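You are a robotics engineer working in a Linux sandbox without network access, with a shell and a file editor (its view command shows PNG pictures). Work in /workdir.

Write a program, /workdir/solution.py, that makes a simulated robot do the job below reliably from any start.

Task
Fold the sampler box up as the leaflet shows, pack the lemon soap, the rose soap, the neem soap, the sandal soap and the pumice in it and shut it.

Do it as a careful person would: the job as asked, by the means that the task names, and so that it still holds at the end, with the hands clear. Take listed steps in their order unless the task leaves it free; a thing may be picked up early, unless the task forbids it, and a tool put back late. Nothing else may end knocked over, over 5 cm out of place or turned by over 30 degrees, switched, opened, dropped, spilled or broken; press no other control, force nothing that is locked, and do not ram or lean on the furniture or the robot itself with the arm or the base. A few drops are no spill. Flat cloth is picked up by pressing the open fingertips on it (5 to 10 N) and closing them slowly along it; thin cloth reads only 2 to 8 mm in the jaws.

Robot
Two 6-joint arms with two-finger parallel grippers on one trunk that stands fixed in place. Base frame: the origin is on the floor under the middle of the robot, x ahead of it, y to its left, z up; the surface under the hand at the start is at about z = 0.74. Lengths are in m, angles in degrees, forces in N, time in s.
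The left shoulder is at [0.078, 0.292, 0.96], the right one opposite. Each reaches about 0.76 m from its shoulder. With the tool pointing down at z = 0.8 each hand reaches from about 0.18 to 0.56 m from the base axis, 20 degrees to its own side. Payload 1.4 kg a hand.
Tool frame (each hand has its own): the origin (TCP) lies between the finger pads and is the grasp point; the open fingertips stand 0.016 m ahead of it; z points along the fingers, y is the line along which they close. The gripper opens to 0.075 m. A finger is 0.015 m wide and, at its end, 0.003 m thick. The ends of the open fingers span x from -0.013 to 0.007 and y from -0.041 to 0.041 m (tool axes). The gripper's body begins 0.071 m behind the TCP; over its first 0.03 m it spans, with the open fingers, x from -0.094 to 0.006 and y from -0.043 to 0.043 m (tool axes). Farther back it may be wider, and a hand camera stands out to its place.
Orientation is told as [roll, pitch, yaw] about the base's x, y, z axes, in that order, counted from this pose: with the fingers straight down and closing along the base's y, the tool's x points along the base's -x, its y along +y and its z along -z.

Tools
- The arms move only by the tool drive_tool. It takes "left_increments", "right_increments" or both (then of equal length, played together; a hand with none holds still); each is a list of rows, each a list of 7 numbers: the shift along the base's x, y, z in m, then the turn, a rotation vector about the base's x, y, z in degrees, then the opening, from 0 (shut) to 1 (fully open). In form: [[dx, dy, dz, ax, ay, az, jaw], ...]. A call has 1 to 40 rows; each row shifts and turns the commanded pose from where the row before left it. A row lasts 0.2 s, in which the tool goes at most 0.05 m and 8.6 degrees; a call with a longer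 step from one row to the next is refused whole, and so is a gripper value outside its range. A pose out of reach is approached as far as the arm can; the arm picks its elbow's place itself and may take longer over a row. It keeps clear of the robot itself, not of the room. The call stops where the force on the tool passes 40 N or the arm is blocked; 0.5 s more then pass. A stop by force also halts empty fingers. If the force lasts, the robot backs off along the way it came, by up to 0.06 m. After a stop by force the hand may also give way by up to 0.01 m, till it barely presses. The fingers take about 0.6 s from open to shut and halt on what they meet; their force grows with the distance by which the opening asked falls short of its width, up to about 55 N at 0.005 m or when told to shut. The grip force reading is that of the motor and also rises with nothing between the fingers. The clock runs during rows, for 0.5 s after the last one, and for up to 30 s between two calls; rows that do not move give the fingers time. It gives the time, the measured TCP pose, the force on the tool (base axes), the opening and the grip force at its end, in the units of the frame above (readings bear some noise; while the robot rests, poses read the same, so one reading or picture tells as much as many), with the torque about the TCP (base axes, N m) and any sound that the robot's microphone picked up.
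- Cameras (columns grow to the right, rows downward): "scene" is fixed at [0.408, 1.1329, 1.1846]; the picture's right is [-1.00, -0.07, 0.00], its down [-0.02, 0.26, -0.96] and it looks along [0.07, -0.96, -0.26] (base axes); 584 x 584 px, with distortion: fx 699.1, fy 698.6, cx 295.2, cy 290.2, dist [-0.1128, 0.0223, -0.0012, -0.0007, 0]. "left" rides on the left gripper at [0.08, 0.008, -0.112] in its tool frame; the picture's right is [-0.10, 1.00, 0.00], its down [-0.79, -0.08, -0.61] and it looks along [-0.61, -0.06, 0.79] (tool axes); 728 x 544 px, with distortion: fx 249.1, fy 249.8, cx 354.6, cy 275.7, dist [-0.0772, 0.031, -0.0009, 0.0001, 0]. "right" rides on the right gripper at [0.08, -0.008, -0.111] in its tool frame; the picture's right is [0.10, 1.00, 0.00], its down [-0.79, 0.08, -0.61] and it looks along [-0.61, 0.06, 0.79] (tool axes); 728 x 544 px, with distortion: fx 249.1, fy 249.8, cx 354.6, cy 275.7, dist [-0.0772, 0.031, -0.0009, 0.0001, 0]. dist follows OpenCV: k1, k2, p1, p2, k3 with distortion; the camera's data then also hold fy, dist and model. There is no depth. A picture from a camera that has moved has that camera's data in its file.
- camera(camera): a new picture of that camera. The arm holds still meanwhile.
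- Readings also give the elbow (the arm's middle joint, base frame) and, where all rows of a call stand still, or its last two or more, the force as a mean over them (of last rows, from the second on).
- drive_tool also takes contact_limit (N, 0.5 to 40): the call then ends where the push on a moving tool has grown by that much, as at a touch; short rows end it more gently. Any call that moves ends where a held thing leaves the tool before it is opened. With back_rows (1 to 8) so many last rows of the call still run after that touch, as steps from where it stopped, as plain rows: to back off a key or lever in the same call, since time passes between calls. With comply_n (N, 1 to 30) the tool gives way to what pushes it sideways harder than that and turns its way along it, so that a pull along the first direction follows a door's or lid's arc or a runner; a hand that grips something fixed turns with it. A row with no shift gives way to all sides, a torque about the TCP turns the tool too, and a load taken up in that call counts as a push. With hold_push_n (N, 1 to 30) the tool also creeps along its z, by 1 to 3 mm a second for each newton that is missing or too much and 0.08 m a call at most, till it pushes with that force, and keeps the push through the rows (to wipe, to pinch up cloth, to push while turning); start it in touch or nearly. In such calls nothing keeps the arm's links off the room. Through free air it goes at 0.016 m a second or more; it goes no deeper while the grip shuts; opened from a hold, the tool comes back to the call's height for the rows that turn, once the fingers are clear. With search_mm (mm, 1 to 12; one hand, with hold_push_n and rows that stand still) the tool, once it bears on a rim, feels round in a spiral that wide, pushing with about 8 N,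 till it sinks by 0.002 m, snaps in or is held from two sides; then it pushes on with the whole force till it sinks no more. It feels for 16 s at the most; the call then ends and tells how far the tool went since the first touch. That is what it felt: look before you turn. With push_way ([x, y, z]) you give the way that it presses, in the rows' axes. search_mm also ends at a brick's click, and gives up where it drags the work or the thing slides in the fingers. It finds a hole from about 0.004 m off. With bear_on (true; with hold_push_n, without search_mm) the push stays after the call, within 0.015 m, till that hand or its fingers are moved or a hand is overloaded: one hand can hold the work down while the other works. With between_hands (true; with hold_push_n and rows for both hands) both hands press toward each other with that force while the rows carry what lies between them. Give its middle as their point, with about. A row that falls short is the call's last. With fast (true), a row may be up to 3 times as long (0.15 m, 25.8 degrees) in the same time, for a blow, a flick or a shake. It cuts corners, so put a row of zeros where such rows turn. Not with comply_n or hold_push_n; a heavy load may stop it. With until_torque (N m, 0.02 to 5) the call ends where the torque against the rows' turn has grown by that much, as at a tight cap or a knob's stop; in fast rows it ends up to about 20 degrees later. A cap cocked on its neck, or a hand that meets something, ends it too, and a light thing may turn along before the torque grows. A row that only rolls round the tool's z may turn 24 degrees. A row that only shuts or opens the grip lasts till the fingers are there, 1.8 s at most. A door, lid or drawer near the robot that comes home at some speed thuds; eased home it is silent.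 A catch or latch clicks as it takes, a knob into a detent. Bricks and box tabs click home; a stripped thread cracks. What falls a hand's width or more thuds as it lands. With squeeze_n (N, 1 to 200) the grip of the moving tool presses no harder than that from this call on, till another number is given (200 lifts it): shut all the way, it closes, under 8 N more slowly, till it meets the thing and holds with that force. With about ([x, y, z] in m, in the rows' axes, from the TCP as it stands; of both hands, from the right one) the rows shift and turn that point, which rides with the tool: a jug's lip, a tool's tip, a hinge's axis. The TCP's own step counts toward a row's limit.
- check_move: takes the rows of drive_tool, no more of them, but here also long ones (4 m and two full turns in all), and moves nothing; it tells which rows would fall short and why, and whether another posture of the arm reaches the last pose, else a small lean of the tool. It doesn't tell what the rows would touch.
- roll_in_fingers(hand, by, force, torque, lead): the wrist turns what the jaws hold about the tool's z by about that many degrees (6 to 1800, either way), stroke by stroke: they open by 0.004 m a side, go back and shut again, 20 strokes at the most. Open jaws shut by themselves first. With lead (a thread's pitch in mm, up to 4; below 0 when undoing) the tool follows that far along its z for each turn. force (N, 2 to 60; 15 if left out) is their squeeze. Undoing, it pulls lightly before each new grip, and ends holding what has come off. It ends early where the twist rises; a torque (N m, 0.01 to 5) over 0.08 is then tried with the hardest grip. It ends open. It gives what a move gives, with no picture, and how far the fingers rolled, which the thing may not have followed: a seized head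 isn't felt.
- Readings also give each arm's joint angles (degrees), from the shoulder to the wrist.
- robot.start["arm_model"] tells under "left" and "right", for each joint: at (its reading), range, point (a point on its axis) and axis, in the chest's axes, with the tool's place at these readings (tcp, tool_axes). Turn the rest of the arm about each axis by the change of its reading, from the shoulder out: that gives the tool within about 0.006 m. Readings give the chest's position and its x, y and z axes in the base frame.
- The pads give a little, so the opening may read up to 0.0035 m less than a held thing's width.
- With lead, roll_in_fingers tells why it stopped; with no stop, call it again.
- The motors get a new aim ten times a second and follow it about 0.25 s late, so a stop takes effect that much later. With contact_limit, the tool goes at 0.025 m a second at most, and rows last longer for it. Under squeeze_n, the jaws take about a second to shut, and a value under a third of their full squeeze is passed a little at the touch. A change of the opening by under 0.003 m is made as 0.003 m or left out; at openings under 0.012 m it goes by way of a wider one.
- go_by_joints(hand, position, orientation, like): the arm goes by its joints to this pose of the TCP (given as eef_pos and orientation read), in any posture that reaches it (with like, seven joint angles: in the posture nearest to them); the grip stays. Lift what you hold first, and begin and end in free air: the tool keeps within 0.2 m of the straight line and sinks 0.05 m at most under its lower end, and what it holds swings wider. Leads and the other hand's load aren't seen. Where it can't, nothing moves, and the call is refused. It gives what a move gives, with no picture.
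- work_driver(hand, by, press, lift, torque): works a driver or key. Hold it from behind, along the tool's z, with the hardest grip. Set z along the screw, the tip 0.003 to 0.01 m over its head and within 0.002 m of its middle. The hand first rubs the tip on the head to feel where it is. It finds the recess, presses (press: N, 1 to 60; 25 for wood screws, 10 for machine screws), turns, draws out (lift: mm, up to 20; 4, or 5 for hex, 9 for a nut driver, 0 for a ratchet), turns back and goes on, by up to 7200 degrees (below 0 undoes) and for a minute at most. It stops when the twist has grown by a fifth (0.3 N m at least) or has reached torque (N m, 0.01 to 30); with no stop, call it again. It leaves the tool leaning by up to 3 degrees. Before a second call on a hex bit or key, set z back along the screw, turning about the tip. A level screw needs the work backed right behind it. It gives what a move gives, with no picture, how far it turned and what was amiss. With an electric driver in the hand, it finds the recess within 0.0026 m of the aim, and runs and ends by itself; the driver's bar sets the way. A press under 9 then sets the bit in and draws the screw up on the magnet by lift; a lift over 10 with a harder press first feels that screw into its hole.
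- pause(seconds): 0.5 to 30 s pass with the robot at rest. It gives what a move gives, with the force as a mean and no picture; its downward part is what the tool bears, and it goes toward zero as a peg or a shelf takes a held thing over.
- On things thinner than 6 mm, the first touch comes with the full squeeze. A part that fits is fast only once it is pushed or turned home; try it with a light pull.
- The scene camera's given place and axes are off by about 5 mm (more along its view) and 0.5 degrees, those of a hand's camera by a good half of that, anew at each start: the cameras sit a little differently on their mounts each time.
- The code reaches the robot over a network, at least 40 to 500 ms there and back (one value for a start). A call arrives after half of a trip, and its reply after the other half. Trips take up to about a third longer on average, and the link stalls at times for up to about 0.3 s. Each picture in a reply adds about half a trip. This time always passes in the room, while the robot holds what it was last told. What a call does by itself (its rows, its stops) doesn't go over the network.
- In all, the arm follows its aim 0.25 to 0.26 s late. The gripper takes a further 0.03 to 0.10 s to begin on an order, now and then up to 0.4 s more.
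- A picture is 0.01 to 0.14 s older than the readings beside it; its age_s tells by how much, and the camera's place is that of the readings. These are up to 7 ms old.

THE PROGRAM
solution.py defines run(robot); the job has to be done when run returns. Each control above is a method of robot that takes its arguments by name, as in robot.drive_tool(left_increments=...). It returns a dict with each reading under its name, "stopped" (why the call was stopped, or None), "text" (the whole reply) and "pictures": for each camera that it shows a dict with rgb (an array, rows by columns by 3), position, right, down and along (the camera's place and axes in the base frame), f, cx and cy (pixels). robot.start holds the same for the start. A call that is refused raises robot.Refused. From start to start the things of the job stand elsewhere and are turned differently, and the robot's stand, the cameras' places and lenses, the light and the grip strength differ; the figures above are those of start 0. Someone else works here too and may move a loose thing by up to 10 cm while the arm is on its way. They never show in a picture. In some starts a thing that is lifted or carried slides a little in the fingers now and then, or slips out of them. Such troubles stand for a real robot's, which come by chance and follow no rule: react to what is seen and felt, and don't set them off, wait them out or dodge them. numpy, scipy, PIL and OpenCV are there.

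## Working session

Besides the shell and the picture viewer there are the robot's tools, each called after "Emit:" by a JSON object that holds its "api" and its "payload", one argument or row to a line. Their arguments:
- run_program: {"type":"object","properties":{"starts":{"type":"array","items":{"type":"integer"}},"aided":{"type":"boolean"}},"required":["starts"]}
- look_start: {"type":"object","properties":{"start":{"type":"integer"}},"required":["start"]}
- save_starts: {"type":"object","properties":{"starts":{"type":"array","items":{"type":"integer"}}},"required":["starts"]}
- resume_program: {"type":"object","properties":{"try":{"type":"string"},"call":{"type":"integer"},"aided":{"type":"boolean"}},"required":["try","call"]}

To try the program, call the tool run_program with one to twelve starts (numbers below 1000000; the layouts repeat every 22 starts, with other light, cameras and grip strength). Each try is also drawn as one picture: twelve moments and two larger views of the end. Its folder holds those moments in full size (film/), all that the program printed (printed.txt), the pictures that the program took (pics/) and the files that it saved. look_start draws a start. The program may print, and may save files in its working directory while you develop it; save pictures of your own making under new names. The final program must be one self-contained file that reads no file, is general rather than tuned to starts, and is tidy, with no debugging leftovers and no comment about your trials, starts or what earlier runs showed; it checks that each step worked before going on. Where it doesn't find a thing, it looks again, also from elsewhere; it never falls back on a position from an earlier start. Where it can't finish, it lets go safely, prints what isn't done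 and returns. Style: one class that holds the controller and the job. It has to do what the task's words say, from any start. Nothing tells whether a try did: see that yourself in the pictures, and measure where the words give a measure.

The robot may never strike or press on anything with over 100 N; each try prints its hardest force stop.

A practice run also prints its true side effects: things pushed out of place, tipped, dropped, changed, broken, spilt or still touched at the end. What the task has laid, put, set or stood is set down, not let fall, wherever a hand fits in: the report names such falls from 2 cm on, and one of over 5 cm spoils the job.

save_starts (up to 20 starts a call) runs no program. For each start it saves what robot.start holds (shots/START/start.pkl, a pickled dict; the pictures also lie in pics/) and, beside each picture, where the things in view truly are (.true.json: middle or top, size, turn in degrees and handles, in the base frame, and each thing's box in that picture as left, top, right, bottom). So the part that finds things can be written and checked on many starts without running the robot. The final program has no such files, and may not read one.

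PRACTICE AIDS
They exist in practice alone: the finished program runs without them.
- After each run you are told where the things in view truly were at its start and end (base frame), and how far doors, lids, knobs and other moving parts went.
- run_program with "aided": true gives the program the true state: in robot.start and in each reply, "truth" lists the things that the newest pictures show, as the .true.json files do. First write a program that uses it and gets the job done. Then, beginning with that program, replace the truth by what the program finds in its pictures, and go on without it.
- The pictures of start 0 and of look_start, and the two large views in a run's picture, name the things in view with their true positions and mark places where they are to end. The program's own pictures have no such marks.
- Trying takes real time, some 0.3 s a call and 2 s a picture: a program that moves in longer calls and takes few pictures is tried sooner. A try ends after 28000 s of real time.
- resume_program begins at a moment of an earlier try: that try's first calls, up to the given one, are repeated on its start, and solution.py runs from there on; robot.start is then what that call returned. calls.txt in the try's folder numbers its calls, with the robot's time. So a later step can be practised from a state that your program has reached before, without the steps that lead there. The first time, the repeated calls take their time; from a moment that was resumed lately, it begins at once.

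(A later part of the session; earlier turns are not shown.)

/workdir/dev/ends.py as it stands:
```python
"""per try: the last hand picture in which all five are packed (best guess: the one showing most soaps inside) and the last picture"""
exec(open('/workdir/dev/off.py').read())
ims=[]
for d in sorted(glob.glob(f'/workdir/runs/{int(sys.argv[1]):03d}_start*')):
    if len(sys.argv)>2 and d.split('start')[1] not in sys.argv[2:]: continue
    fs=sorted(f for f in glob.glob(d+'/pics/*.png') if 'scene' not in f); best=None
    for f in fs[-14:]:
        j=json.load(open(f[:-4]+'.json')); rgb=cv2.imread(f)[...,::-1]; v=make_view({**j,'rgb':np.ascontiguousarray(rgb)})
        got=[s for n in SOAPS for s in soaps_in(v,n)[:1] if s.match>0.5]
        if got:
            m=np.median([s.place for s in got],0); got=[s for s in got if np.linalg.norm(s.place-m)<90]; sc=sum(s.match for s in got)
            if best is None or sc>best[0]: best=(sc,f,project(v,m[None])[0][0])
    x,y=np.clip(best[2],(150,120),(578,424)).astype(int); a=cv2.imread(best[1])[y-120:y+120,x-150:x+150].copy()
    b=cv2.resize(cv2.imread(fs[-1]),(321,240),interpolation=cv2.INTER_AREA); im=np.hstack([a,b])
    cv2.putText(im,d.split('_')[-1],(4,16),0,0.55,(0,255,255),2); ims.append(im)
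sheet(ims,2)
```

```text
truly, parts that move: sampler box left front ear turns from 90 (shut) to 0 (open) degrees: -0 at the start, -48.9 to 154.9 on the way, 89.6 at the end; sampler box left side turns from 90 (shut) to 0 (open) degrees: -0 at the start, -0 to 152 on the way, 90.2 at the end; sampler box inner wall turns from 90 (shut) to 0 (open) degrees: -0 at the start, -0 to 109.4 on the way, 96.8 at the end; sampler box wall top turns from 90 (shut) to 0 (open) degrees: -0 at the start, -0 to 97.8 on the way, 82.3 at the end; sampler box front wall turns from 90 (shut) to 0 (open) degrees: -0 at the start, -0.1 to 90.3 on the way, 89.5 at the end; sampler box left back ear turns from 90 (shut) to 0 (open) degrees: 0 at the start, -48.9 to 153.7 on the way, 89.4 at the end; sampler box right front ear turns from 90 (shut) to 0 (open) degrees: -0 at the start, -60.2 to 151.1 on the way, 89.6 at the end; sampler box right side turns from 90 (shut) to 0 (open) degrees: -0 at the start, -0 to 155.1 on the way, 90.3 at the end
Trouble while trying to pack the soaps and the pumice: the fingers missed the lemon soap
Trouble while trying to pack the soaps and the pumice: stopped in row 11 (right hand): the held thing left the tool; the commanded pose is now the measured one

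start 199: the program ran to its end; ended at 853 s after 416 calls; force stops 0; side effects: none; picture: runs/131_start199/film.png
truly, at the start (base frame, m): sampler box middle [0.415, -0.055, 0.741], turned -78.0 degrees; lemon soap middle [0.317, 0.212, 0.749], turned 87.0 degrees; sampler box inside top [0.417, -0.055, 0.743], turned -78.0 degrees; rose soap middle [0.315, -0.247, 0.749], turned 68.0 degrees; neem soap middle [0.5, 0.223, 0.749], turned -72.0 degrees; sandal soap middle [0.311, -0.318, 0.749], turned 17.0 degrees; pumice middle [0.428, 0.207, 0.749], turned -22.0 degrees; sampler box right front ear middle [0.348, -0.177, 0.741], turned to -0.0 degrees (shut 90.0, open 0.0); sampler box right side middle [0.436, -0.159, 0.741], turned to -0.0 degrees (shut 90.0, open 0.0); sampler box front wall middle [0.328, -0.073, 0.741], turned to -0.0 degrees (shut 90.0, open 0.0); sampler box wall top middle [0.3, -0.078, 0.741], turned to -0.0 degrees (shut 90.0, open 0.0); sampler box inner wall middle [0.273, -0.084, 0.741], turned to -0.0 degrees (shut 90.0, open 0.0); sampler box right back ear middle [0.523, -0.141, 0.741], turned to 0.0 degrees (shut 90.0, open 0.0); sampler box back wall middle [0.503, -0.037, 0.741], turned to -0.0 degrees (shut 90.0, open 0.0); sampler box left front ear middle [0.305, 0.031, 0.741], turned to -0.0 degrees (shut 90.0, open 0.0); sampler box left side middle [0.394, 0.049, 0.741], turned to -0.0 degrees (shut 90.0, open 0.0)
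truly, at the end (base frame, m): red tray middle [0.352, -0.48, 0.754], turned -90.0 degrees; sampler box right side middle [0.348, -0.137, 0.766], turned to 91.0 degrees (shut 90.0, open 0.0); sampler box left side middle [0.336, 0.025, 0.766], turned to 90.0 degrees (shut 90.0, open 0.0); sampler box right lid wing middle [0.352, -0.129, 0.772], turned to 99.6 degrees (shut 90.0, open 0.0); sampler box left lid wing middle [0.341, 0.018, 0.772], turned to 99.6 degrees (shut 90.0, open 0.0); bristle head middle [0.515, -0.425, 0.758], turned -90.0 degrees; sampler box left back ear middle [0.399, 0.003, 0.766], turned to 89.4 degrees (shut 90.0, open 0.0); sampler box wall top middle [0.281, -0.061, 0.791], turned to 81.5 degrees (shut 90.0, open 0.0); sampler box lid flap middle [0.289, -0.06, 0.77], turned to 86.9 degrees (shut 90.0, open 0.0); sampler box front wall middle [0.278, -0.061, 0.766], turned to 89.5 degrees (shut 90.0, open 0.0); sampler box inner wall middle [0.285, -0.06, 0.767], turned to 97.7 degrees (shut 90.0, open 0.0); sampler box lid middle [0.349, -0.055, 0.79], turned to 92.7 degrees (shut 90.0, open 0.0); drip dish middle [0.525, -0.53, 0.756], turned -90.0 degrees; drain grid middle [0.585, -0.345, 0.748], turned -90.0 degrees; sampler box back wall middle [0.408, -0.051, 0.766], turned to 87.5 degrees (shut 90.0, open 0.0); soap chamber middle [0.605, -0.44, 0.759], turned -90.0 degrees
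truly, parts that move: sampler box right front ear turns from 90 (shut) to 0 (open) degrees: -0 at the start, -59.7 to 151.5 on the way, 89.6 at the end; sampler box right side turns from 90 (shut) to 0 (open) degrees: -0 at the start, -0 to 155 on the way, 91 at the end; sampler box front wall turns from 90 (shut) to 0 (open) degrees: -0 at the start, -0 to 90 on the way, 89.5 at the end; sampler box wall top turns from 90 (shut) to 0 (open) degrees: -0 at the start, -0 to 97.3 on the way, 81.5 at the end; sampler box inner wall turns from 90 (shut) to 0 (open) degrees: -0 at the start, -0 to 110.2 on the way, 97.7 at the end; sampler box right back ear turns from 90 (shut) to 0 (open) degrees: 0 at the start, -57.3 to 153.5 on the way, 89.5 at the end; sampler box back wall turns from 90 (shut) to 0 (open) degrees: -0 at the start, -0.7 to 90.5 on the way, 87.5 at the end; sampler box left front ear turns from 90 (shut) to 0 (open) degrees: -0 at the start, -58 to 151.9 on the way, 89.6 at the end

start 200: the program ran to its end; ended at 1047 s after 567 calls; force stops 0; side effects: none; picture: runs/131_start200/film.png
truly, at the start (base frame, m): sampler box middle [0.464, -0.068, 0.741], turned 84.0 degrees; lemon soap middle [0.292, 0.175, 0.749], turned -82.0 degrees; sampler box inside top [0.462, -0.067, 0.743], turned 84.0 degrees; rose soap middle [0.388, -0.307, 0.749], turned 58.0 degrees; neem soap middle [0.218, 0.152, 0.749], turned 132.0 degrees; sandal soap middle [0.287, -0.242, 0.749], turned -108.0 degrees; pumice middle [0.385, 0.175, 0.749], turned 57.0 degrees; sampler box right lid wing middle [0.299, 0.047, 0.741], turned to 0.0 degrees (shut 90.0, open 0.0); sampler box right back ear middle [0.388, 0.048, 0.741], turned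 to 0.0 degrees (shut 90.0, open 0.0); sampler box left lid wing middle [0.278, -0.143, 0.741], turned to 0.0 degrees (shut 90.0, open 0.0); sampler box left back ear middle [0.364, -0.163, 0.741], turned to 0.0 degrees (shut 90.0, open 0.0); sampler box lid middle [0.292, -0.048, 0.741], turned to -0.0 degrees (shut 90.0, open 0.0); sampler box back wall middle [0.375, -0.058, 0.741], turned to -0.0 degrees (shut 90.0, open 0.0); sampler box right side middle [0.476, 0.038, 0.741], turned to -0.0 degrees (shut 90.0, open 0.0); sampler box lid flap middle [0.213, -0.04, 0.741], turned to 0.0 degrees (shut 90.0, open 0.0); sampler box left side middle [0.452, -0.173, 0.741], turned to -0.0 degrees (shut 90.0, open 0.0)
truly, at the end (base frame, m): sampler box middle [0.348, -0.083, 0.741], turned -90.0 degrees; red tray middle [0.302, -0.53, 0.754], turned -90.0 degrees; bristle head middle [0.465, -0.475, 0.758], turned -90.0 degrees; sampler box right side middle [0.347, -0.164, 0.766], turned to 90.0 degrees (shut 90.0, open 0.0); sampler box left side middle [0.348, -0.001, 0.766], turned to 90.0 degrees (shut 90.0, open 0.0); sampler box right lid wing middle [0.351, -0.157, 0.774], turned to 99.7 degrees (shut 90.0, open 0.0); sampler box left lid wing middle [0.352, -0.009, 0.774], turned to 99.6 degrees (shut 90.0, open 0.0); drain grid middle [0.535, -0.395, 0.748], turned -90.0 degrees; sampler box left back ear middle [0.409, -0.029, 0.766], turned to 89.4 degrees (shut 90.0, open 0.0); sampler box wall top middle [0.286, -0.082, 0.791], turned to 81.1 degrees (shut 90.0, open 0.0); sampler box lid flap middle [0.295, -0.082, 0.773], turned to 87.9 degrees (shut 90.0, open 0.0); sampler box inner wall middle [0.29, -0.082, 0.767], turned to 98.0 degrees (shut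 90.0, open 0.0); sampler box front wall middle [0.283, -0.082, 0.766], turned to 89.5 degrees (shut 90.0, open 0.0); sampler box lid middle [0.355, -0.083, 0.792], turned to 91.6 degrees (shut 90.0, open 0.0); soap chamber middle [0.555, -0.49, 0.759], turned -90.0 degrees; sampler box back wall middle [0.413, -0.083, 0.766], turned to 87.4 degrees (shut 90.0, open 0.0)
truly, parts that move: sampler box right lid wing turns from 90 (shut) to 0 (open) degrees: 0 at the start, -0.4 to 172 on the way, 99.7 at the end; sampler box right back ear turns from 90 (shut) to 0 (open) degrees: 0 at the start, -60.6 to 153.5 on the way, 89.4 at the end; sampler box left lid wing turns from 90 (shut) to 0 (open) degrees: 0 at the start, -0.3 to 172 on the way, 99.6 at the end; sampler box left back ear turns from 90 (shut) to 0 (open) degrees: 0 at the start, -52.1 to 152.8 on the way, 89.4 at the end; sampler box lid turns from 90 (shut) to 0 (open) degrees: -0 at the start, -0.2 to 91.6 on the way, 91.6 at the end; sampler box back wall turns from 90 (shut) to 0 (open) degrees: -0 at the start, -0.6 to 90.5 on the way, 87.4 at the end; sampler box right side turns from 90 (shut) to 0 (open) degrees: -0 at the start, -0 to 156 on the way, 90 at the end; sampler box lid flap turns from 90 (shut) to 0 (open) degrees: 0 at the start, 0 to 102.6 on the way, 87.9 at the end
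Trouble while trying to make room: stopped in row 1 (right hand): the held thing left the tool; the commanded pose is now the measured one
Trouble while trying to make room: stopped in row 2 (right hand): the held thing left the tool; the commanded pose is now the measured one
Trouble while trying to fold the lid: the box is not to be seen

start 201: the program ran to its end; ended at 919 s after 430 calls; force stops 0; side effects: none; picture: runs/131_start201/film.png
truly, at the start (base frame, m): sampler box middle [0.401, -0.044, 0.741], turned -90.0 degrees; lemon soap middle [0.463, 0.152, 0.749], turned -16.0 degrees; sampler box inside top [0.403, -0.044, 0.743], turned -90.0 degrees; rose soap middle [0.42, -0.282, 0.749], turned 156.0 degrees; neem soap middle [0.366, 0.163, 0.749], turned -94.0 degrees; sandal soap middle [0.687, -0.238, 0.749], turned 126.0 degrees; pumice middle [0.628, 0.173, 0.749], turned -98.0 degrees; sampler box right front ear middle [0.311, -0.151, 0.741], turned to -0.0 degrees (shut 90.0, open 0.0); sampler box front wall middle [0.312, -0.045, 0.741], turned to -0.0 degrees (shut 90.0, open 0.0); sampler box wall top middle [0.284, -0.045, 0.741], turned to -0.0 degrees (shut 90.0, open 0.0); sampler box inner wall middle [0.257, -0.045, 0.741], turned to -0.0 degrees (shut 90.0, open 0.0); sampler box right side middle [0.402, -0.15, 0.741], turned to -0.0 degrees (shut 90.0, open 0.0); sampler box left front ear middle [0.31, 0.061, 0.741], turned to -0.0 degrees (shut 90.0, open 0.0); sampler box right back ear middle [0.49, -0.15, 0.741], turned to 0.0 degrees (shut 90.0, open 0.0); sampler box left side middle [0.401, 0.062, 0.741], turned to -0.0 degrees (shut 90.0, open 0.0); sampler box back wall middle [0.49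, -0.044, 0.741], turned to -0.0 degrees (shut 90.0, open 0.0)
truly, at the end (base frame, m): sampler box left side middle [0.362, 0.028, 0.766], turned to 89.3 degrees (shut 90.0, open 0.0); red tray middle [0.402, -0.53, 0.754], turned -90.0 degrees; sampler box left lid wing middle [0.367, 0.02, 0.772], turned to 100.4 degrees (shut 90.0, open 0.0); sampler box right side middle [0.367, -0.135, 0.766], turned to 90.2 degrees (shut 90.0, open 0.0); sampler box right lid wing middle [0.371, -0.127, 0.772], turned to 100.5 degrees (shut 90.0, open 0.0); sampler box left back ear middle [0.424, 0.003, 0.766], turned to 89.6 degrees (shut 90.0, open 0.0); sampler box wall top middle [0.303, -0.055, 0.791], turned to 81.9 degrees (shut 90.0, open 0.0); sampler box lid flap middle [0.311, -0.055, 0.769], turned to 86.7 degrees (shut 90.0, open 0.0); sampler box front wall middle [0.3, -0.055, 0.766], turned to 89.5 degrees (shut 90.0, open 0.0); sampler box inner wall middle [0.307, -0.055, 0.767], turned to 97.2 degrees (shut 90.0, open 0.0); sampler box lid middle [0.372, -0.053, 0.79], turned to 93.0 degrees (shut 90.0, open 0.0); bristle head middle [0.565, -0.475, 0.758], turned -90.0 degrees; sampler box back wall middle [0.43, -0.052, 0.766], turned to 87.5 degrees (shut 90.0, open 0.0); drain grid middle [0.635, -0.395, 0.748], turned -90.0 degrees; drip dish middle [0.575, -0.58, 0.756], turned -90.0 degrees; soap chamber middle [0.655, -0.49, 0.759], turned -90.0 degrees
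truly, parts that move: sampler box right front ear turns from 90 (shut) to 0 (open) degrees: -0 at the start, -50.2 to 149.7 on the way, 89.6 at the end; sampler box front wall turns from 90 (shut) to 0 (open) degrees: -0 at the start, -0.1 to 90.5 on the way, 89.5 at the end; sampler box wall top turns from 90 (shut) to 0 (open) degrees: -0 at the start, -0 to 98.3 on the way, 81.9 at the end; sampler box inner wall turns from 90 (shut) to 0 (open) degrees: -0 at the start, -0 to 108 on the way, 97.2 at the end; sampler box right side turns from 90 (shut) to 0 (open) degrees: -0 at the start, -0 to 152.3 on the way, 90.2 at the end; sampler box left front ear turns from 90 (shut) to 0 (open) degrees: -0 at the start, -37.7 to 150.1 on the way, 89.6 at the end; sampler box right back ear turns from 90 (shut) to 0 (open) degrees: 0 at the start, -50.2 to 157.6 on the way, 89.4 at the end; sampler box left side turns from 90 (shut) to 0 (open) degrees: -0 at the start, -0 to 149 on the way, 89.3 at the end
```

```bash
cd /workdir && ls runs | tail -15 && wc -l prog/*.py
```

```text
128_start181
129_start181
130_start181
131_start190
131_start191
131_start192
131_start193
131_start194
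131_start195
131_start196
131_start197
131_start198
131_start199
131_start200
131_start201
   321 prog/a_geo.py
   259 prog/b_see.py
   148 prog/c_find.py
   448 prog/d_ctl.py
   404 prog/e_table.py
   256 prog/f_tray.py
   223 prog/g_lid.py
    76 prog/h_job.py
  2135 total
```

```bash
cd /workdir && python3 dev/ends.py 131; cat runs/131_start192/printed.txt; ls runs/131_start192; cat prog/e_table.py
```

```text
Trouble while trying to make room: stopped in row 2 (left hand): the held thing left the tool; the commanded pose is now the measured one
Trouble while trying to pack the soaps and the pumice: stopped in row 6 (left hand): the held thing left the tool; the commanded pose is now the measured one
Not done: pack the soaps and the pumice; shut the lid; press the lid home
calls.txt
film
film.png
pics
printed.txt
solution.py
    # ------------------------------------------------------------ the table

    def find_box(self):
        """Finds the box with the scene camera, else with a hand's camera."""
        if not any(self.recover(self.picture(s), np.arange(-180, 180, 6)) for s in (0, *SIDES)):
            raise RuntimeError('the box is not to be seen')
        self.reframe()

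    def survey(self):
        """Looks at the blank from several postures of each hand, which tells the arms' errors, and maps the table."""
        self.find_box()
        views = [self.look(s) for s in (*SIDES, 0)]
        middle = np.clip(self.origin, (340, -90, 0), (370, 90, 0))
        for s in sorted(SIDES, key=lambda s: s * self.read_pose(s)[0][1]):
            self.park(-s)
            for place, R in (((-20, s * 170, 210), upright(0, 5)), ((20, s * 110, 170), upright(0, -25)),
                             ((-10, s * 40, 80), upright(0, 5)), ((-20, s * 30, 130), upright(s * 5, -5, -s * 70)),
                             ((0, s * 40, 80), sideways(s, 38))):
                self.travel(s, Goal(middle + place, R, 75))
                views.append(self.look(s))
        self.map_table([self.aimed(view) for view in views + [self.look(0)] if view])

    def map_table(self, views):
        """Finds the soaps, the table's near and left edges, and how far each spot is from other things."""
        for name in SOAPS:
            found = [soap for view in views for soap in soaps_in(view, name)[:1] if soap.likely]
            votes = [sum(b.match - 0.6 for b in found if np.linalg.norm(a.place - b.place) < 25) for a in found]
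            agreed = [soap for soap, vote in zip(found, votes) if vote > 0.8 * max(votes)]
            if agreed:
                self.soaps[name] = max(agreed, key=lambda soap: soap.whole + soap.match - 0.1 * soap.blur)
        places = np.array([self.origin] + [soap.place for soap in self.soaps.values()])
        near, left = places[:, 0].min(), places[:, 1].max()
        self.near_edge = near - table_reach(views, vec(near, self.origin[1], 0), -EX)
        self.left_edge = left + table_reach(views, vec(self.near_edge + 240, left, 0), EY)
        bare = np.any([bare_table(view) for view in views], 0) | (distance_to(footprint(self.things())) < 19)
        self.clutter = distance_to(~bare & (self.on_table() > 20))
        self.work_y = min(np.arange(-95, 96, 10.0), key=self.trouble_at)
        self.far = 1 if self.work_y < 0 else -1

    def on_table(self):
        """How far each spot of the map lies inside the table's edges."""
        return np.minimum(GRID[..., 0] - self.near_edge, self.left_edge - GRID[..., 1])

    def stage_x(self, stage, y):
        """How far out the box stands for a stage: clear of the robot, on the table, short of what stands behind it."""
        wanted, least, overhang = {'walls': (358, 350, 107), 'front': (398, 384, 102), 'lid': (378, 368, 100)}[stage]
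        while wanted > least and lookup(self.clutter, vec(wanted, y, 0) + BLANK[BLANK[:, 0] > 200]).min() < 10:
            wanted -= 2
        return max(wanted, min(self.near_edge + overhang, 385 if stage == 'walls' else 440))

    def slid(self, x, y, shifted_by, turned_by):
        """The box's origin and axes at these shares of its shift and its turn to a place, lid away from the robot."""
        start, R = self.origin + 52 * self.axes[:, 0], Rz(wrap(self.state[5]) * (1 - turned_by))
        return start + shifted_by * (vec(x + 52, y, 0) - start) - 52 * R[:, 0], R

    def off_work_area(self, y):
        """How far each spot of the map is from where the blank and the fingers will pass."""
        first, last = self.stage_x('walls', y), self.stage_x('front', y)
        solids = [origin + BLANK @ R.T for origin, R in (self.slid(first, y, t, t) for t in np.linspace(0, 1, 25))]
        solids += [vec(last, y, 0) + BLANK, cuboid((first - 140, last + 120), (y - 150, y + 150), (0,))]
        return distance_to(footprint(solids))

    def in_the_way(self, y):
        area = self.off_work_area(y)
        return [name for name, soap in self.soaps.items()
                if lookup(area, soap_corners(soap)).min() < (10, 3, 3, 0)[min(3, self.laid_aside[name])]]

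    def trouble_at(self, y):
        """How awkward it would be to fold the box at this y."""
        x, far_out = self.stage_x('walls', y), self.stage_x('front', y)
        flank = np.array([vec(x + u, y + s * 150, 0) for u in range(-110, 240, 10) for s in SIDES])
        cramped = max(0, y + 150 - self.left_edge) + max(0, 15 - lookup(self.clutter, flank).min())
        stretched = max(0, abs(y) - 70 + 1.5 * (x - 358)) + 0.3 * max(0, 35 - abs(y))
        trouble, area = 10 * cramped + 4 * max(0, 398 - far_out) + stretched, self.off_work_area(y)
        for name in self.in_the_way(y):
            spot, cost = self.free_spot(name, 1 if self.soaps[name].place[1] > y else -1, area)
            area = np.minimum(area, np.linalg.norm(GRID - spot, axis=2) - 25)
            trouble += 20 + 0.15 * cost
        return trouble

    def drag_blank(self):
        """Slides the flat blank toward its place under a fingertip of each hand, and turns it by up to 55 degrees."""
        def carried(way):
            return [on((self.axes.T @ (origin - self.origin), self.axes.T @ R), way)._replace(axes=way.axes)
                    for origin, R in poses]

        place, heading = (self.stage_x('walls', self.work_y), self.work_y), wrap(self.state[5])
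        share = min(1, 55 / max(abs(heading), 1))
        stroke = share * math.hypot(np.linalg.norm(self.slid(*place, 1, 0)[0] - self.origin), 3 * heading)
        # The blank trails the soft wrists, so they go too far and come back.
        poses = [self.slid(*place, t * (1 + 18 / stroke), t * (1 + 48 / stroke)) for t in np.linspace(0, share, 9)]
        poses.append(self.slid(*place, share, share))
        across, obstacles, paths = poses[4][1].T @ EY, self.things()[len(PANELS):], {}
        for s in SIDES:
            postures = [self.axes.T @ upright(s * lean, -pitch) for lean in (20, 30, 40) for pitch in (0, 15, 28)]
            options = [carried(Way(s * 100 * across + 3 * EZ, R, 0, lowest_tip(R))) for R in postures]
            paths[s] = max(options, key=lambda path: min(5, *(self.ease(s, way, obstacles) for way in path[::8])))
        self.park(-1)
        for s in SIDES:
            self.approach(s, shifted(paths[s][0], z=70))
        self.move({s: [shifted(path[0], z=9)] for s, path in paths.items()})
        self.move({s: [path[0]._replace(push=-9 * EZ)] for s, path in paths.items()}, step=3)
        self.move({s: [way._replace(push=-9 * EZ) for way in path[1:]] for s, path in paths.items()}, step=12)
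        self.move({s: [path[-1], shifted(path[-1], z=70)] for s, path in paths.items()})
        self.state[:2], self.state[5] = poses[-1][0][:2], heading * (1 - share)
        self.doubt(10, 5)
        self.reframe()

    def place_blank(self):
        """Brings the blank to where its side walls are folded."""
        for _ in range(8):
            s = max(SIDES, key=lambda s: self.angle('side', s) - 15 * s * self.far)
            off = np.r_[self.origin[:2] - (self.stage_x('walls', self.work_y), self.work_y), wrap(self.state[5])]
            if (np.abs(off) < ((10, 15, 5) if self.folded(('side', s), 55) else (15, 22, 9))).all():
                return
            if self.folded(('side', s), 55):
                self.grip_side(s, 'walls', 0, 13)
                self.unpinch(s)
            else:
                self.drag_blank()
            if not (self.look(s) or self.look(0)):
                self.find_box()
        raise RuntimeError('the box does not slide to its place')

    # ------------------------------------------------------------ the soaps

    def radial(self, s, place, pitch, roll=0):
        """Tool axes that point away from a hand's shoulder, over a place of the table."""
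        return Rz(math.degrees(math.atan2(place[1] - s * 300, place[0] - 60))) @ upright(0, -pitch, roll)

    def hover(self, place, height):
        """Takes the nearer hand to where its camera sees a place of the table. Gives that hand."""
        s = 1 if place[1] > 0 else -1
        shoulder = vec(60, s * 300, 0)
        out = vec(*place[:2], 0) - shoulder
        way = self.way_to(shoulder + unit(out) * np.clip(np.linalg.norm(out) - 30, 230, 420) + height * EZ,
                          self.radial(s, place, 20), 75)
        self.park(-s, place)
        self.travel(s, way if self.ease(s, way, self.things()) > 3 else shifted(way, z=230 - height))
        return s

    def seek(self, name):
        """Looks for a soap with the scene camera, then with a hand from above, and from close by where it may lie."""
        for place in (None, (380, 170), (380, -200), (520, 30), (520, -30), (300, -400), (300, 340), None):
            if self.spot(self.hover(place, 210) if place else 0, name):
                return
            if any(self.spot(self.hover(sign, 110), name) for sign in self.signs[:2]):
                return
        raise RuntimeError(f'the {name} is not to be seen')

    def spot(self, s, name, *others):
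        """Looks for a soap in a new picture, and for others beside it. Gives that soap if it is seen."""
        view = self.picture(s)
        view.shows_box = self.learn(view)
        if view.shows_box:
            self.reframe()
        return [self.note_soap(self.aimed(view), each) for each in (*others, name)][-1]

    def note_soap(self, view, name):
        """Notes where a picture shows a soap, and whether that is in the box; or else where it may lie."""
        found = [soap for soap in soaps_in(view, name)
                 if soap.match > (0.8 if lookup(self.clutter, soap.place) < 8 else 0.45)]
        self.signs = [soap.place for soap in found]
        for soap in found:
            soap.corners = (soap_corners(soap) - self.origin) @ self.axes
            u, v, _ = soap.corners.mean(0)
            inside = self.locked and abs(u) < 48 and abs(v) < 66
            if soap.likely or inside and name in self.packed and soap.whole and soap.match > 0.55:
                if inside and not view.shows_box:
                    raise RuntimeError('the box is not to be seen')
                self.soaps[name] = soap
                self.packed.pop(name, None)
                if inside:
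                    free = set(SLOTS) - set(self.packed.values())
                    self.packed[name] = min(free, key=lambda slot: math.dist(slot[:2], (u, v)))
                return soap
        return None

    def at_soap(self, grip, place, yaw, slack=16):
        """The hand round a soap that lies at a place of the table."""
        size = self.soaps[grip.name].size
        return self.way_to(place + (size[2] / 2 - 7) * EZ, Rz(yaw) @ upright(0, -grip.pitch),
                           size[0 if grip.by_ends else 1] + slack, vec(-4, 0, 9))

    def ease(self, s, way, obstacles):
        """How easily a hand gets to a way point, by its reach and by what it has to keep clear of. Below 0: not."""
        p, R, _ = self.pose(s, way)
        q, margin = inverse(s, p, R)
        if margin < 4:
            return margin - 24
        solids = self.arm(s, q, way.jaw)
        points = np.vstack(solids)
        aside = lookup(self.clutter, points[points[:, 2] < 48]).min(initial=12)
        beam = clearance(solids + arm_solids(s, q, p, R, way.jaw), [BEAM], 30)
        return min(margin - 4, clearance(solids, obstacles, 12) - 2, beam - 14, 0.7 * aside + 1,
                   np.vstack(solids[10:])[:, 2].min() - 22, 0.1 * (s * p[1] + 210))

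    def grips(self, name, obstacles=None):
        """The ways to take a soap. A hand that has missed it ranks lower; on its end it is too tall to pack."""
        def rated(grip):
            way = self.at_soap(grip, soap.place, grip.yaw)
            descent = shifted(way, z=58)._replace(jaw=75), shifted(way, z=30), way
            ease = min(self.ease(grip.s, each, obstacles) for each in descent)
            return grip._replace(ease=ease - 5 * self.missed[name, grip.s] - 20 * (soap.size[2] > 40))

        soap, obstacles = self.soaps[name], obstacles or self.things(but=name)
        return [rated(Grip(0, s, name, bool(k % 2), soap.yaw + 90 * k, pitch))
                for s in SIDES for k in range(4) for pitch in (5, 14, 22, 32, 40)]

    def pick(self, grip):
        """Looks at the soap from close by, takes it and lifts it a little. False if it isn't where it was seen."""
        s, name, soap = grip.s, grip.name, self.soaps[grip.name]
        self.missed[name, s] += 1
        self.park(-s, soap.place)
        self.travel(s, shifted(self.at_soap(grip, soap.place, grip.yaw), z=58)._replace(jaw=75))
        seen = self.spot(s, name)
        if not seen:
            del self.soaps[name]
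        if not seen or np.linalg.norm(seen.place - soap.place) > 20 or abs(wrap(seen.yaw - soap.yaw, 180)) > 20:
            self.missed[name, s] -= 1
            return False
        way = self.at_soap(grip, seen.place, grip.yaw + wrap(seen.yaw - soap.yaw, 180))
        self.move({s: [shifted(way, z=26), shifted(way, z=22)]})
        self.move({s: [way]}, step=10)
        self.move({s: [way._replace(jaw=0)]}, squeeze_n=18)
        if abs(self.width(s) - (way.jaw - 17.5)) > 5:
            raise RuntimeError(f'the fingers missed the {name}')
        self.held[s], self.missed[name, s] = name, 0
        self.rise(s, 32)
        return True

    def check_hold(self, s):
        if self.width(s) < 12:
            name = self.held.pop(s)
            del self.soaps[name]
            raise RuntimeError(f'the {name} has slipped out')

    def put(self, grip, way, in_box=False):
        """Carries the soap to a way point, sets it down and looks whether it lies there."""
        s, shut = grip.s, way._replace(jaw=0)
        self.check_hold(s)
        self.travel(s, shifted(shut, z=62 if in_box else 32))
        if in_box:
            if not (self.look(s) or self.look(0)):
                raise RuntimeError('the box is not to be seen')
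            self.travel(s, shifted(shut, z=58))
        self.check_hold(s)
        self.move({s: [shifted(shut, z=10)]}, step=20)
        self.move({s: [shifted(shut, z=-1)]}, step=5)
        del self.held[s]
        above = shifted(way, (25 - way.place[0]) * in_box, 0, 80)._replace(jaw=75)
        self.move({s: [way, way, shifted(way, z=25), shifted(way, z=70), above]}, squeeze_n=200)
        if in_box:
            self.expect_lid(self.angle('back'), self.angle('lid'), 3)
        if not self.spot(s, grip.name, *(self.packed if in_box else ())):
            del self.soaps[grip.name]

    def free_spot(self, name, s, area):
        """The nearest spot for a soap that a hand reaches well, clear of an area and of all else; and its cost."""
        others = distance_to(footprint(self.things(but=name)))
        room = np.min([self.clutter - 45, 3 * (self.on_table() - 36), others - 50, area - 38, GRID[..., 0] - 255], 0)
        reach = np.linalg.norm(GRID[..., :2] - (60, s * 300), axis=2)
        cost = np.linalg.norm(GRID - self.soaps[name].place, axis=2) + 4 * np.maximum(0, reach - 410)
        cost += 40 * np.maximum(0, -room) - 2 * np.minimum(room, 12) + 4 * np.maximum(0, 220 - reach)
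        return GRID[np.unravel_index(cost.argmin(), cost.shape)], cost.min()

    def shift_soap(self, name, area):
        """Lays a soap out of an area, where it is easy to take by its sides and by its ends."""
        def handy(yaw):
            ways = [self.at_soap(grip._replace(by_ends=True), spot, yaw + by) for by in (0, 90, -90)]
            as_held, *crosswise = (self.ease(grip.s, way, obstacles) for way in ways)
            return min(2, as_held), min(5, as_held, max(crosswise))

        soap = self.soaps[name]
        grip = max(self.grips(name), key=lambda grip: grip.ease - 0.05 * grip.pitch + 0.01 * grip.s * soap.place[1])
        if grip.ease < -1:
            return self.slide_soap(name, area)
        spot, obstacles = self.free_spot(name, grip.s, area)[0] + (0, 0, soap.place[2]), self.things(but=name)
        yaw = max(grip.s * vec(0, -30, -90, 30, -45, -60, 45), key=handy)
        if self.pick(grip):
            self.put(grip, self.at_soap(grip, spot, yaw))
            self.laid_aside[name] += 1

    def drag_soap(self, s, way, ahead, length, force):
        """Presses the shut fingertips on a soap's top at a way point, and draws it along."""
        end = shifted(way, *(length * ahead))
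        self.rise(s, 0, 0)
        self.move({s: [backed(way, 40), shifted(way, z=14)]})
        self.move({s: [shifted(way, *(by * ahead))._replace(push=force * (pull * ahead - EZ))
                       for by, pull in ((0, 0), (min(5, length), 0.43), (length, 0.43))] + [end]}, step=8)
        self.move({s: [shifted(end, z=20), backed(end, 75)._replace(jaw=75)]})

    def slide_soap(self, name, area):
        """Slides a soap that can't be taken where it lies, under a fingertip, toward where it can."""
        def stroke(s):
            whole = (spots[s] - self.soaps[name].place) * (1, 1, 0)
            return unit(whole), np.clip(np.linalg.norm(whole) + 10, 40, 90)

        def on_top(s, pitch, roll):
            # Steep fingers hold the soap with their pads; flat ones have to hook over its far edge.
            soap, ahead = self.soaps[name], stroke(s)[0]
            behind = 8 + 0.5 / np.abs(ahead @ Rz(soap.yaw) / soap.size).max() if pitch > 45 else 2
            R = self.radial(s, soap.place, pitch, roll)
            return self.way_to(soap.place * (1, 1, 2) - behind * ahead, R, 0, lowest_tip(R))

        def merit(s, pitch, roll):
            ease = min(self.ease(s, backed(on_top(s, pitch, roll), by), obstacles) for by in (0, 75))
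            room = lookup(others, place + np.multiply(*stroke(s)))
            return min(6, ease) + 0.001 * s * place[1] - 0.03 * abs(pitch) + 0.1 * min(0, room - 30)

        place, obstacles = self.soaps[name].place, self.things(but=name)
        spots, others = {s: self.free_spot(name, s, area)[0] for s in SIDES}, distance_to(footprint(obstacles))
        postures = [posture for posture in product(SIDES, (20, -20, 30, 36, 42, 50, 56, 60), (0, 60, -60, 90, -90))
                    if merit(*posture) > -8]
        if not postures:
            raise RuntimeError(f'the {name} is out of reach')
        posture = max(postures, key=lambda posture: merit(*posture) - 2 * self.missed[name, posture])
        self.missed[name, posture] += 1
        s, self.missed[name, 1], self.missed[name, -1] = posture[0], 0, 0
        self.park(-s, place)
        self.travel(s, backed(on_top(*posture), 75)._replace(jaw=75))
        if self.spot(s, name):
            ahead, length = stroke(s)
            self.drag_soap(s, on_top(*posture), self.axes.T @ ahead, length, 7)
            self.laid_aside[name] += 1
            self.look(s)
        for near in [near for near, soap in self.soaps.items() if np.linalg.norm(soap.place - place) < 150]:
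            if near not in self.packed and not self.spot(s, near):
                del self.soaps[near]
        if name in self.soaps and np.linalg.norm(self.soaps[name].place - place) > 20:
            self.missed[name, posture] = 0

    def find_soaps(self):
        for name in SOAPS:
            if name not in self.soaps:
                self.seek(name)

    def ill_placed(self):
        """The soaps that lie where the box is to be folded, or where they would be hard to take once it stands."""
        box = box_solids(np.r_[self.stage_x('lid', self.work_y), self.work_y, 0, 0, 0, 0, OPEN_BOX])
        names = self.in_the_way(self.work_y) or [
            name for name in self.soaps if self.tackled[name] < 5
            and not any(grip.ease > 2 and grip.pitch < 35 for grip in self.grips(name, box))]
        return sorted(names, key=lambda name: self.soaps[name].place[0])

    def clear_way(self):
        self.find_soaps()
        for name in self.ill_placed()[:1]:
            self.tackled[name] += 1
            self.shift_soap(name, self.off_work_area(self.work_y))

    def jutting(self):
        """The packed soaps that lie where a wing or the flap will come down."""
        return [name for name in self.packed if self.nudged[name] < 3
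                and (np.abs(self.soaps[name].corners[:, 1]).max() > 67 or self.soaps[name].corners[:, 0].min() < -51)]

    def nudge(self, name):
        """Slides a packed soap back to its place in the box."""
        def on_top(pitch):
            R = upright(0, -pitch)
            return Way(vec(*middle[:2], self.soaps[name].size[2] + 3), R, 0, lowest_tip(R))

        middle, box = self.soaps[name].corners.mean(0), box_solids(self.state)
        stroke = vec(*(self.packed[name][:2] - middle[:2]), 0)
        s, pitch = max(product(SIDES, (5, 14, 22)), key=lambda how: self.ease(how[0], on_top(how[1]), box[1:]))
        above = shifted(on_top(pitch), 25 - middle[0], 0, 65)._replace(jaw=75)
        self.nudged[name] += 1
        self.park(-s)
        self.approach(s, above)
        self.drag_soap(s, on_top(pitch), unit(stroke), np.linalg.norm(stroke) + 2, 4)
        self.move({s: [above]})
        self.doubt(2, 1)
        self.spot(s, *self.packed)

    def pack_next(self):
        """Packs the soap that is easiest to pack, or else lays one where it will be easy."""
        def in_slot(grip, slot):
            place = self.origin + self.axes @ vec(*slot[:2], 3 + self.soaps[grip.name].place[2])
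            return self.at_soap(grip, place, self.state[5], 4)

        def merit(grip, slot):
            wings = [box[FOLDS.index(('wing', s))] for s in SIDES]
            ease = min(3, grip.ease, self.ease(grip.s, in_slot(grip, slot), ends + wings))
            return ease - 0.1 * grip.pitch + 2.5 * (abs(slot[1]) > 40)

        if self.jutting():
            return self.nudge(self.jutting()[0])
        self.find_soaps()
        loose = [name for name in SOAPS if name not in self.packed]
        grips = [grip for name in loose for grip in self.grips(name) if grip.ease > 0]
        free, box = [slot for slot in SLOTS if slot not in self.packed.values()], box_solids(self.state)
        ends = [box[FOLDS.index(fold)] for fold in ('front', 'inner', 'back', 'lid', 'flap')]
        choices = [(grip, slot) for grip in grips for slot in free if slot[2] == grip.by_ends and grip.pitch < 35
                   and self.ease(grip.s, in_slot(grip, slot), ends) > 0]
        if choices:
            grip, slot = max(choices, key=lambda choice: merit(*choice))
            if self.pick(grip):
                self.put(grip, in_slot(grip, slot), True)
        elif loose:
            name = max(grips).name if grips else loose[0]
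            beside_box, off_beam = distance_to(footprint(box)) - 25, GRID[..., 0] - 295
            elsewhere = np.linalg.norm(GRID - self.soaps[name].place, axis=2)
            self.shift_soap(name, np.min([beside_box, off_beam, elsewhere], 0))
```

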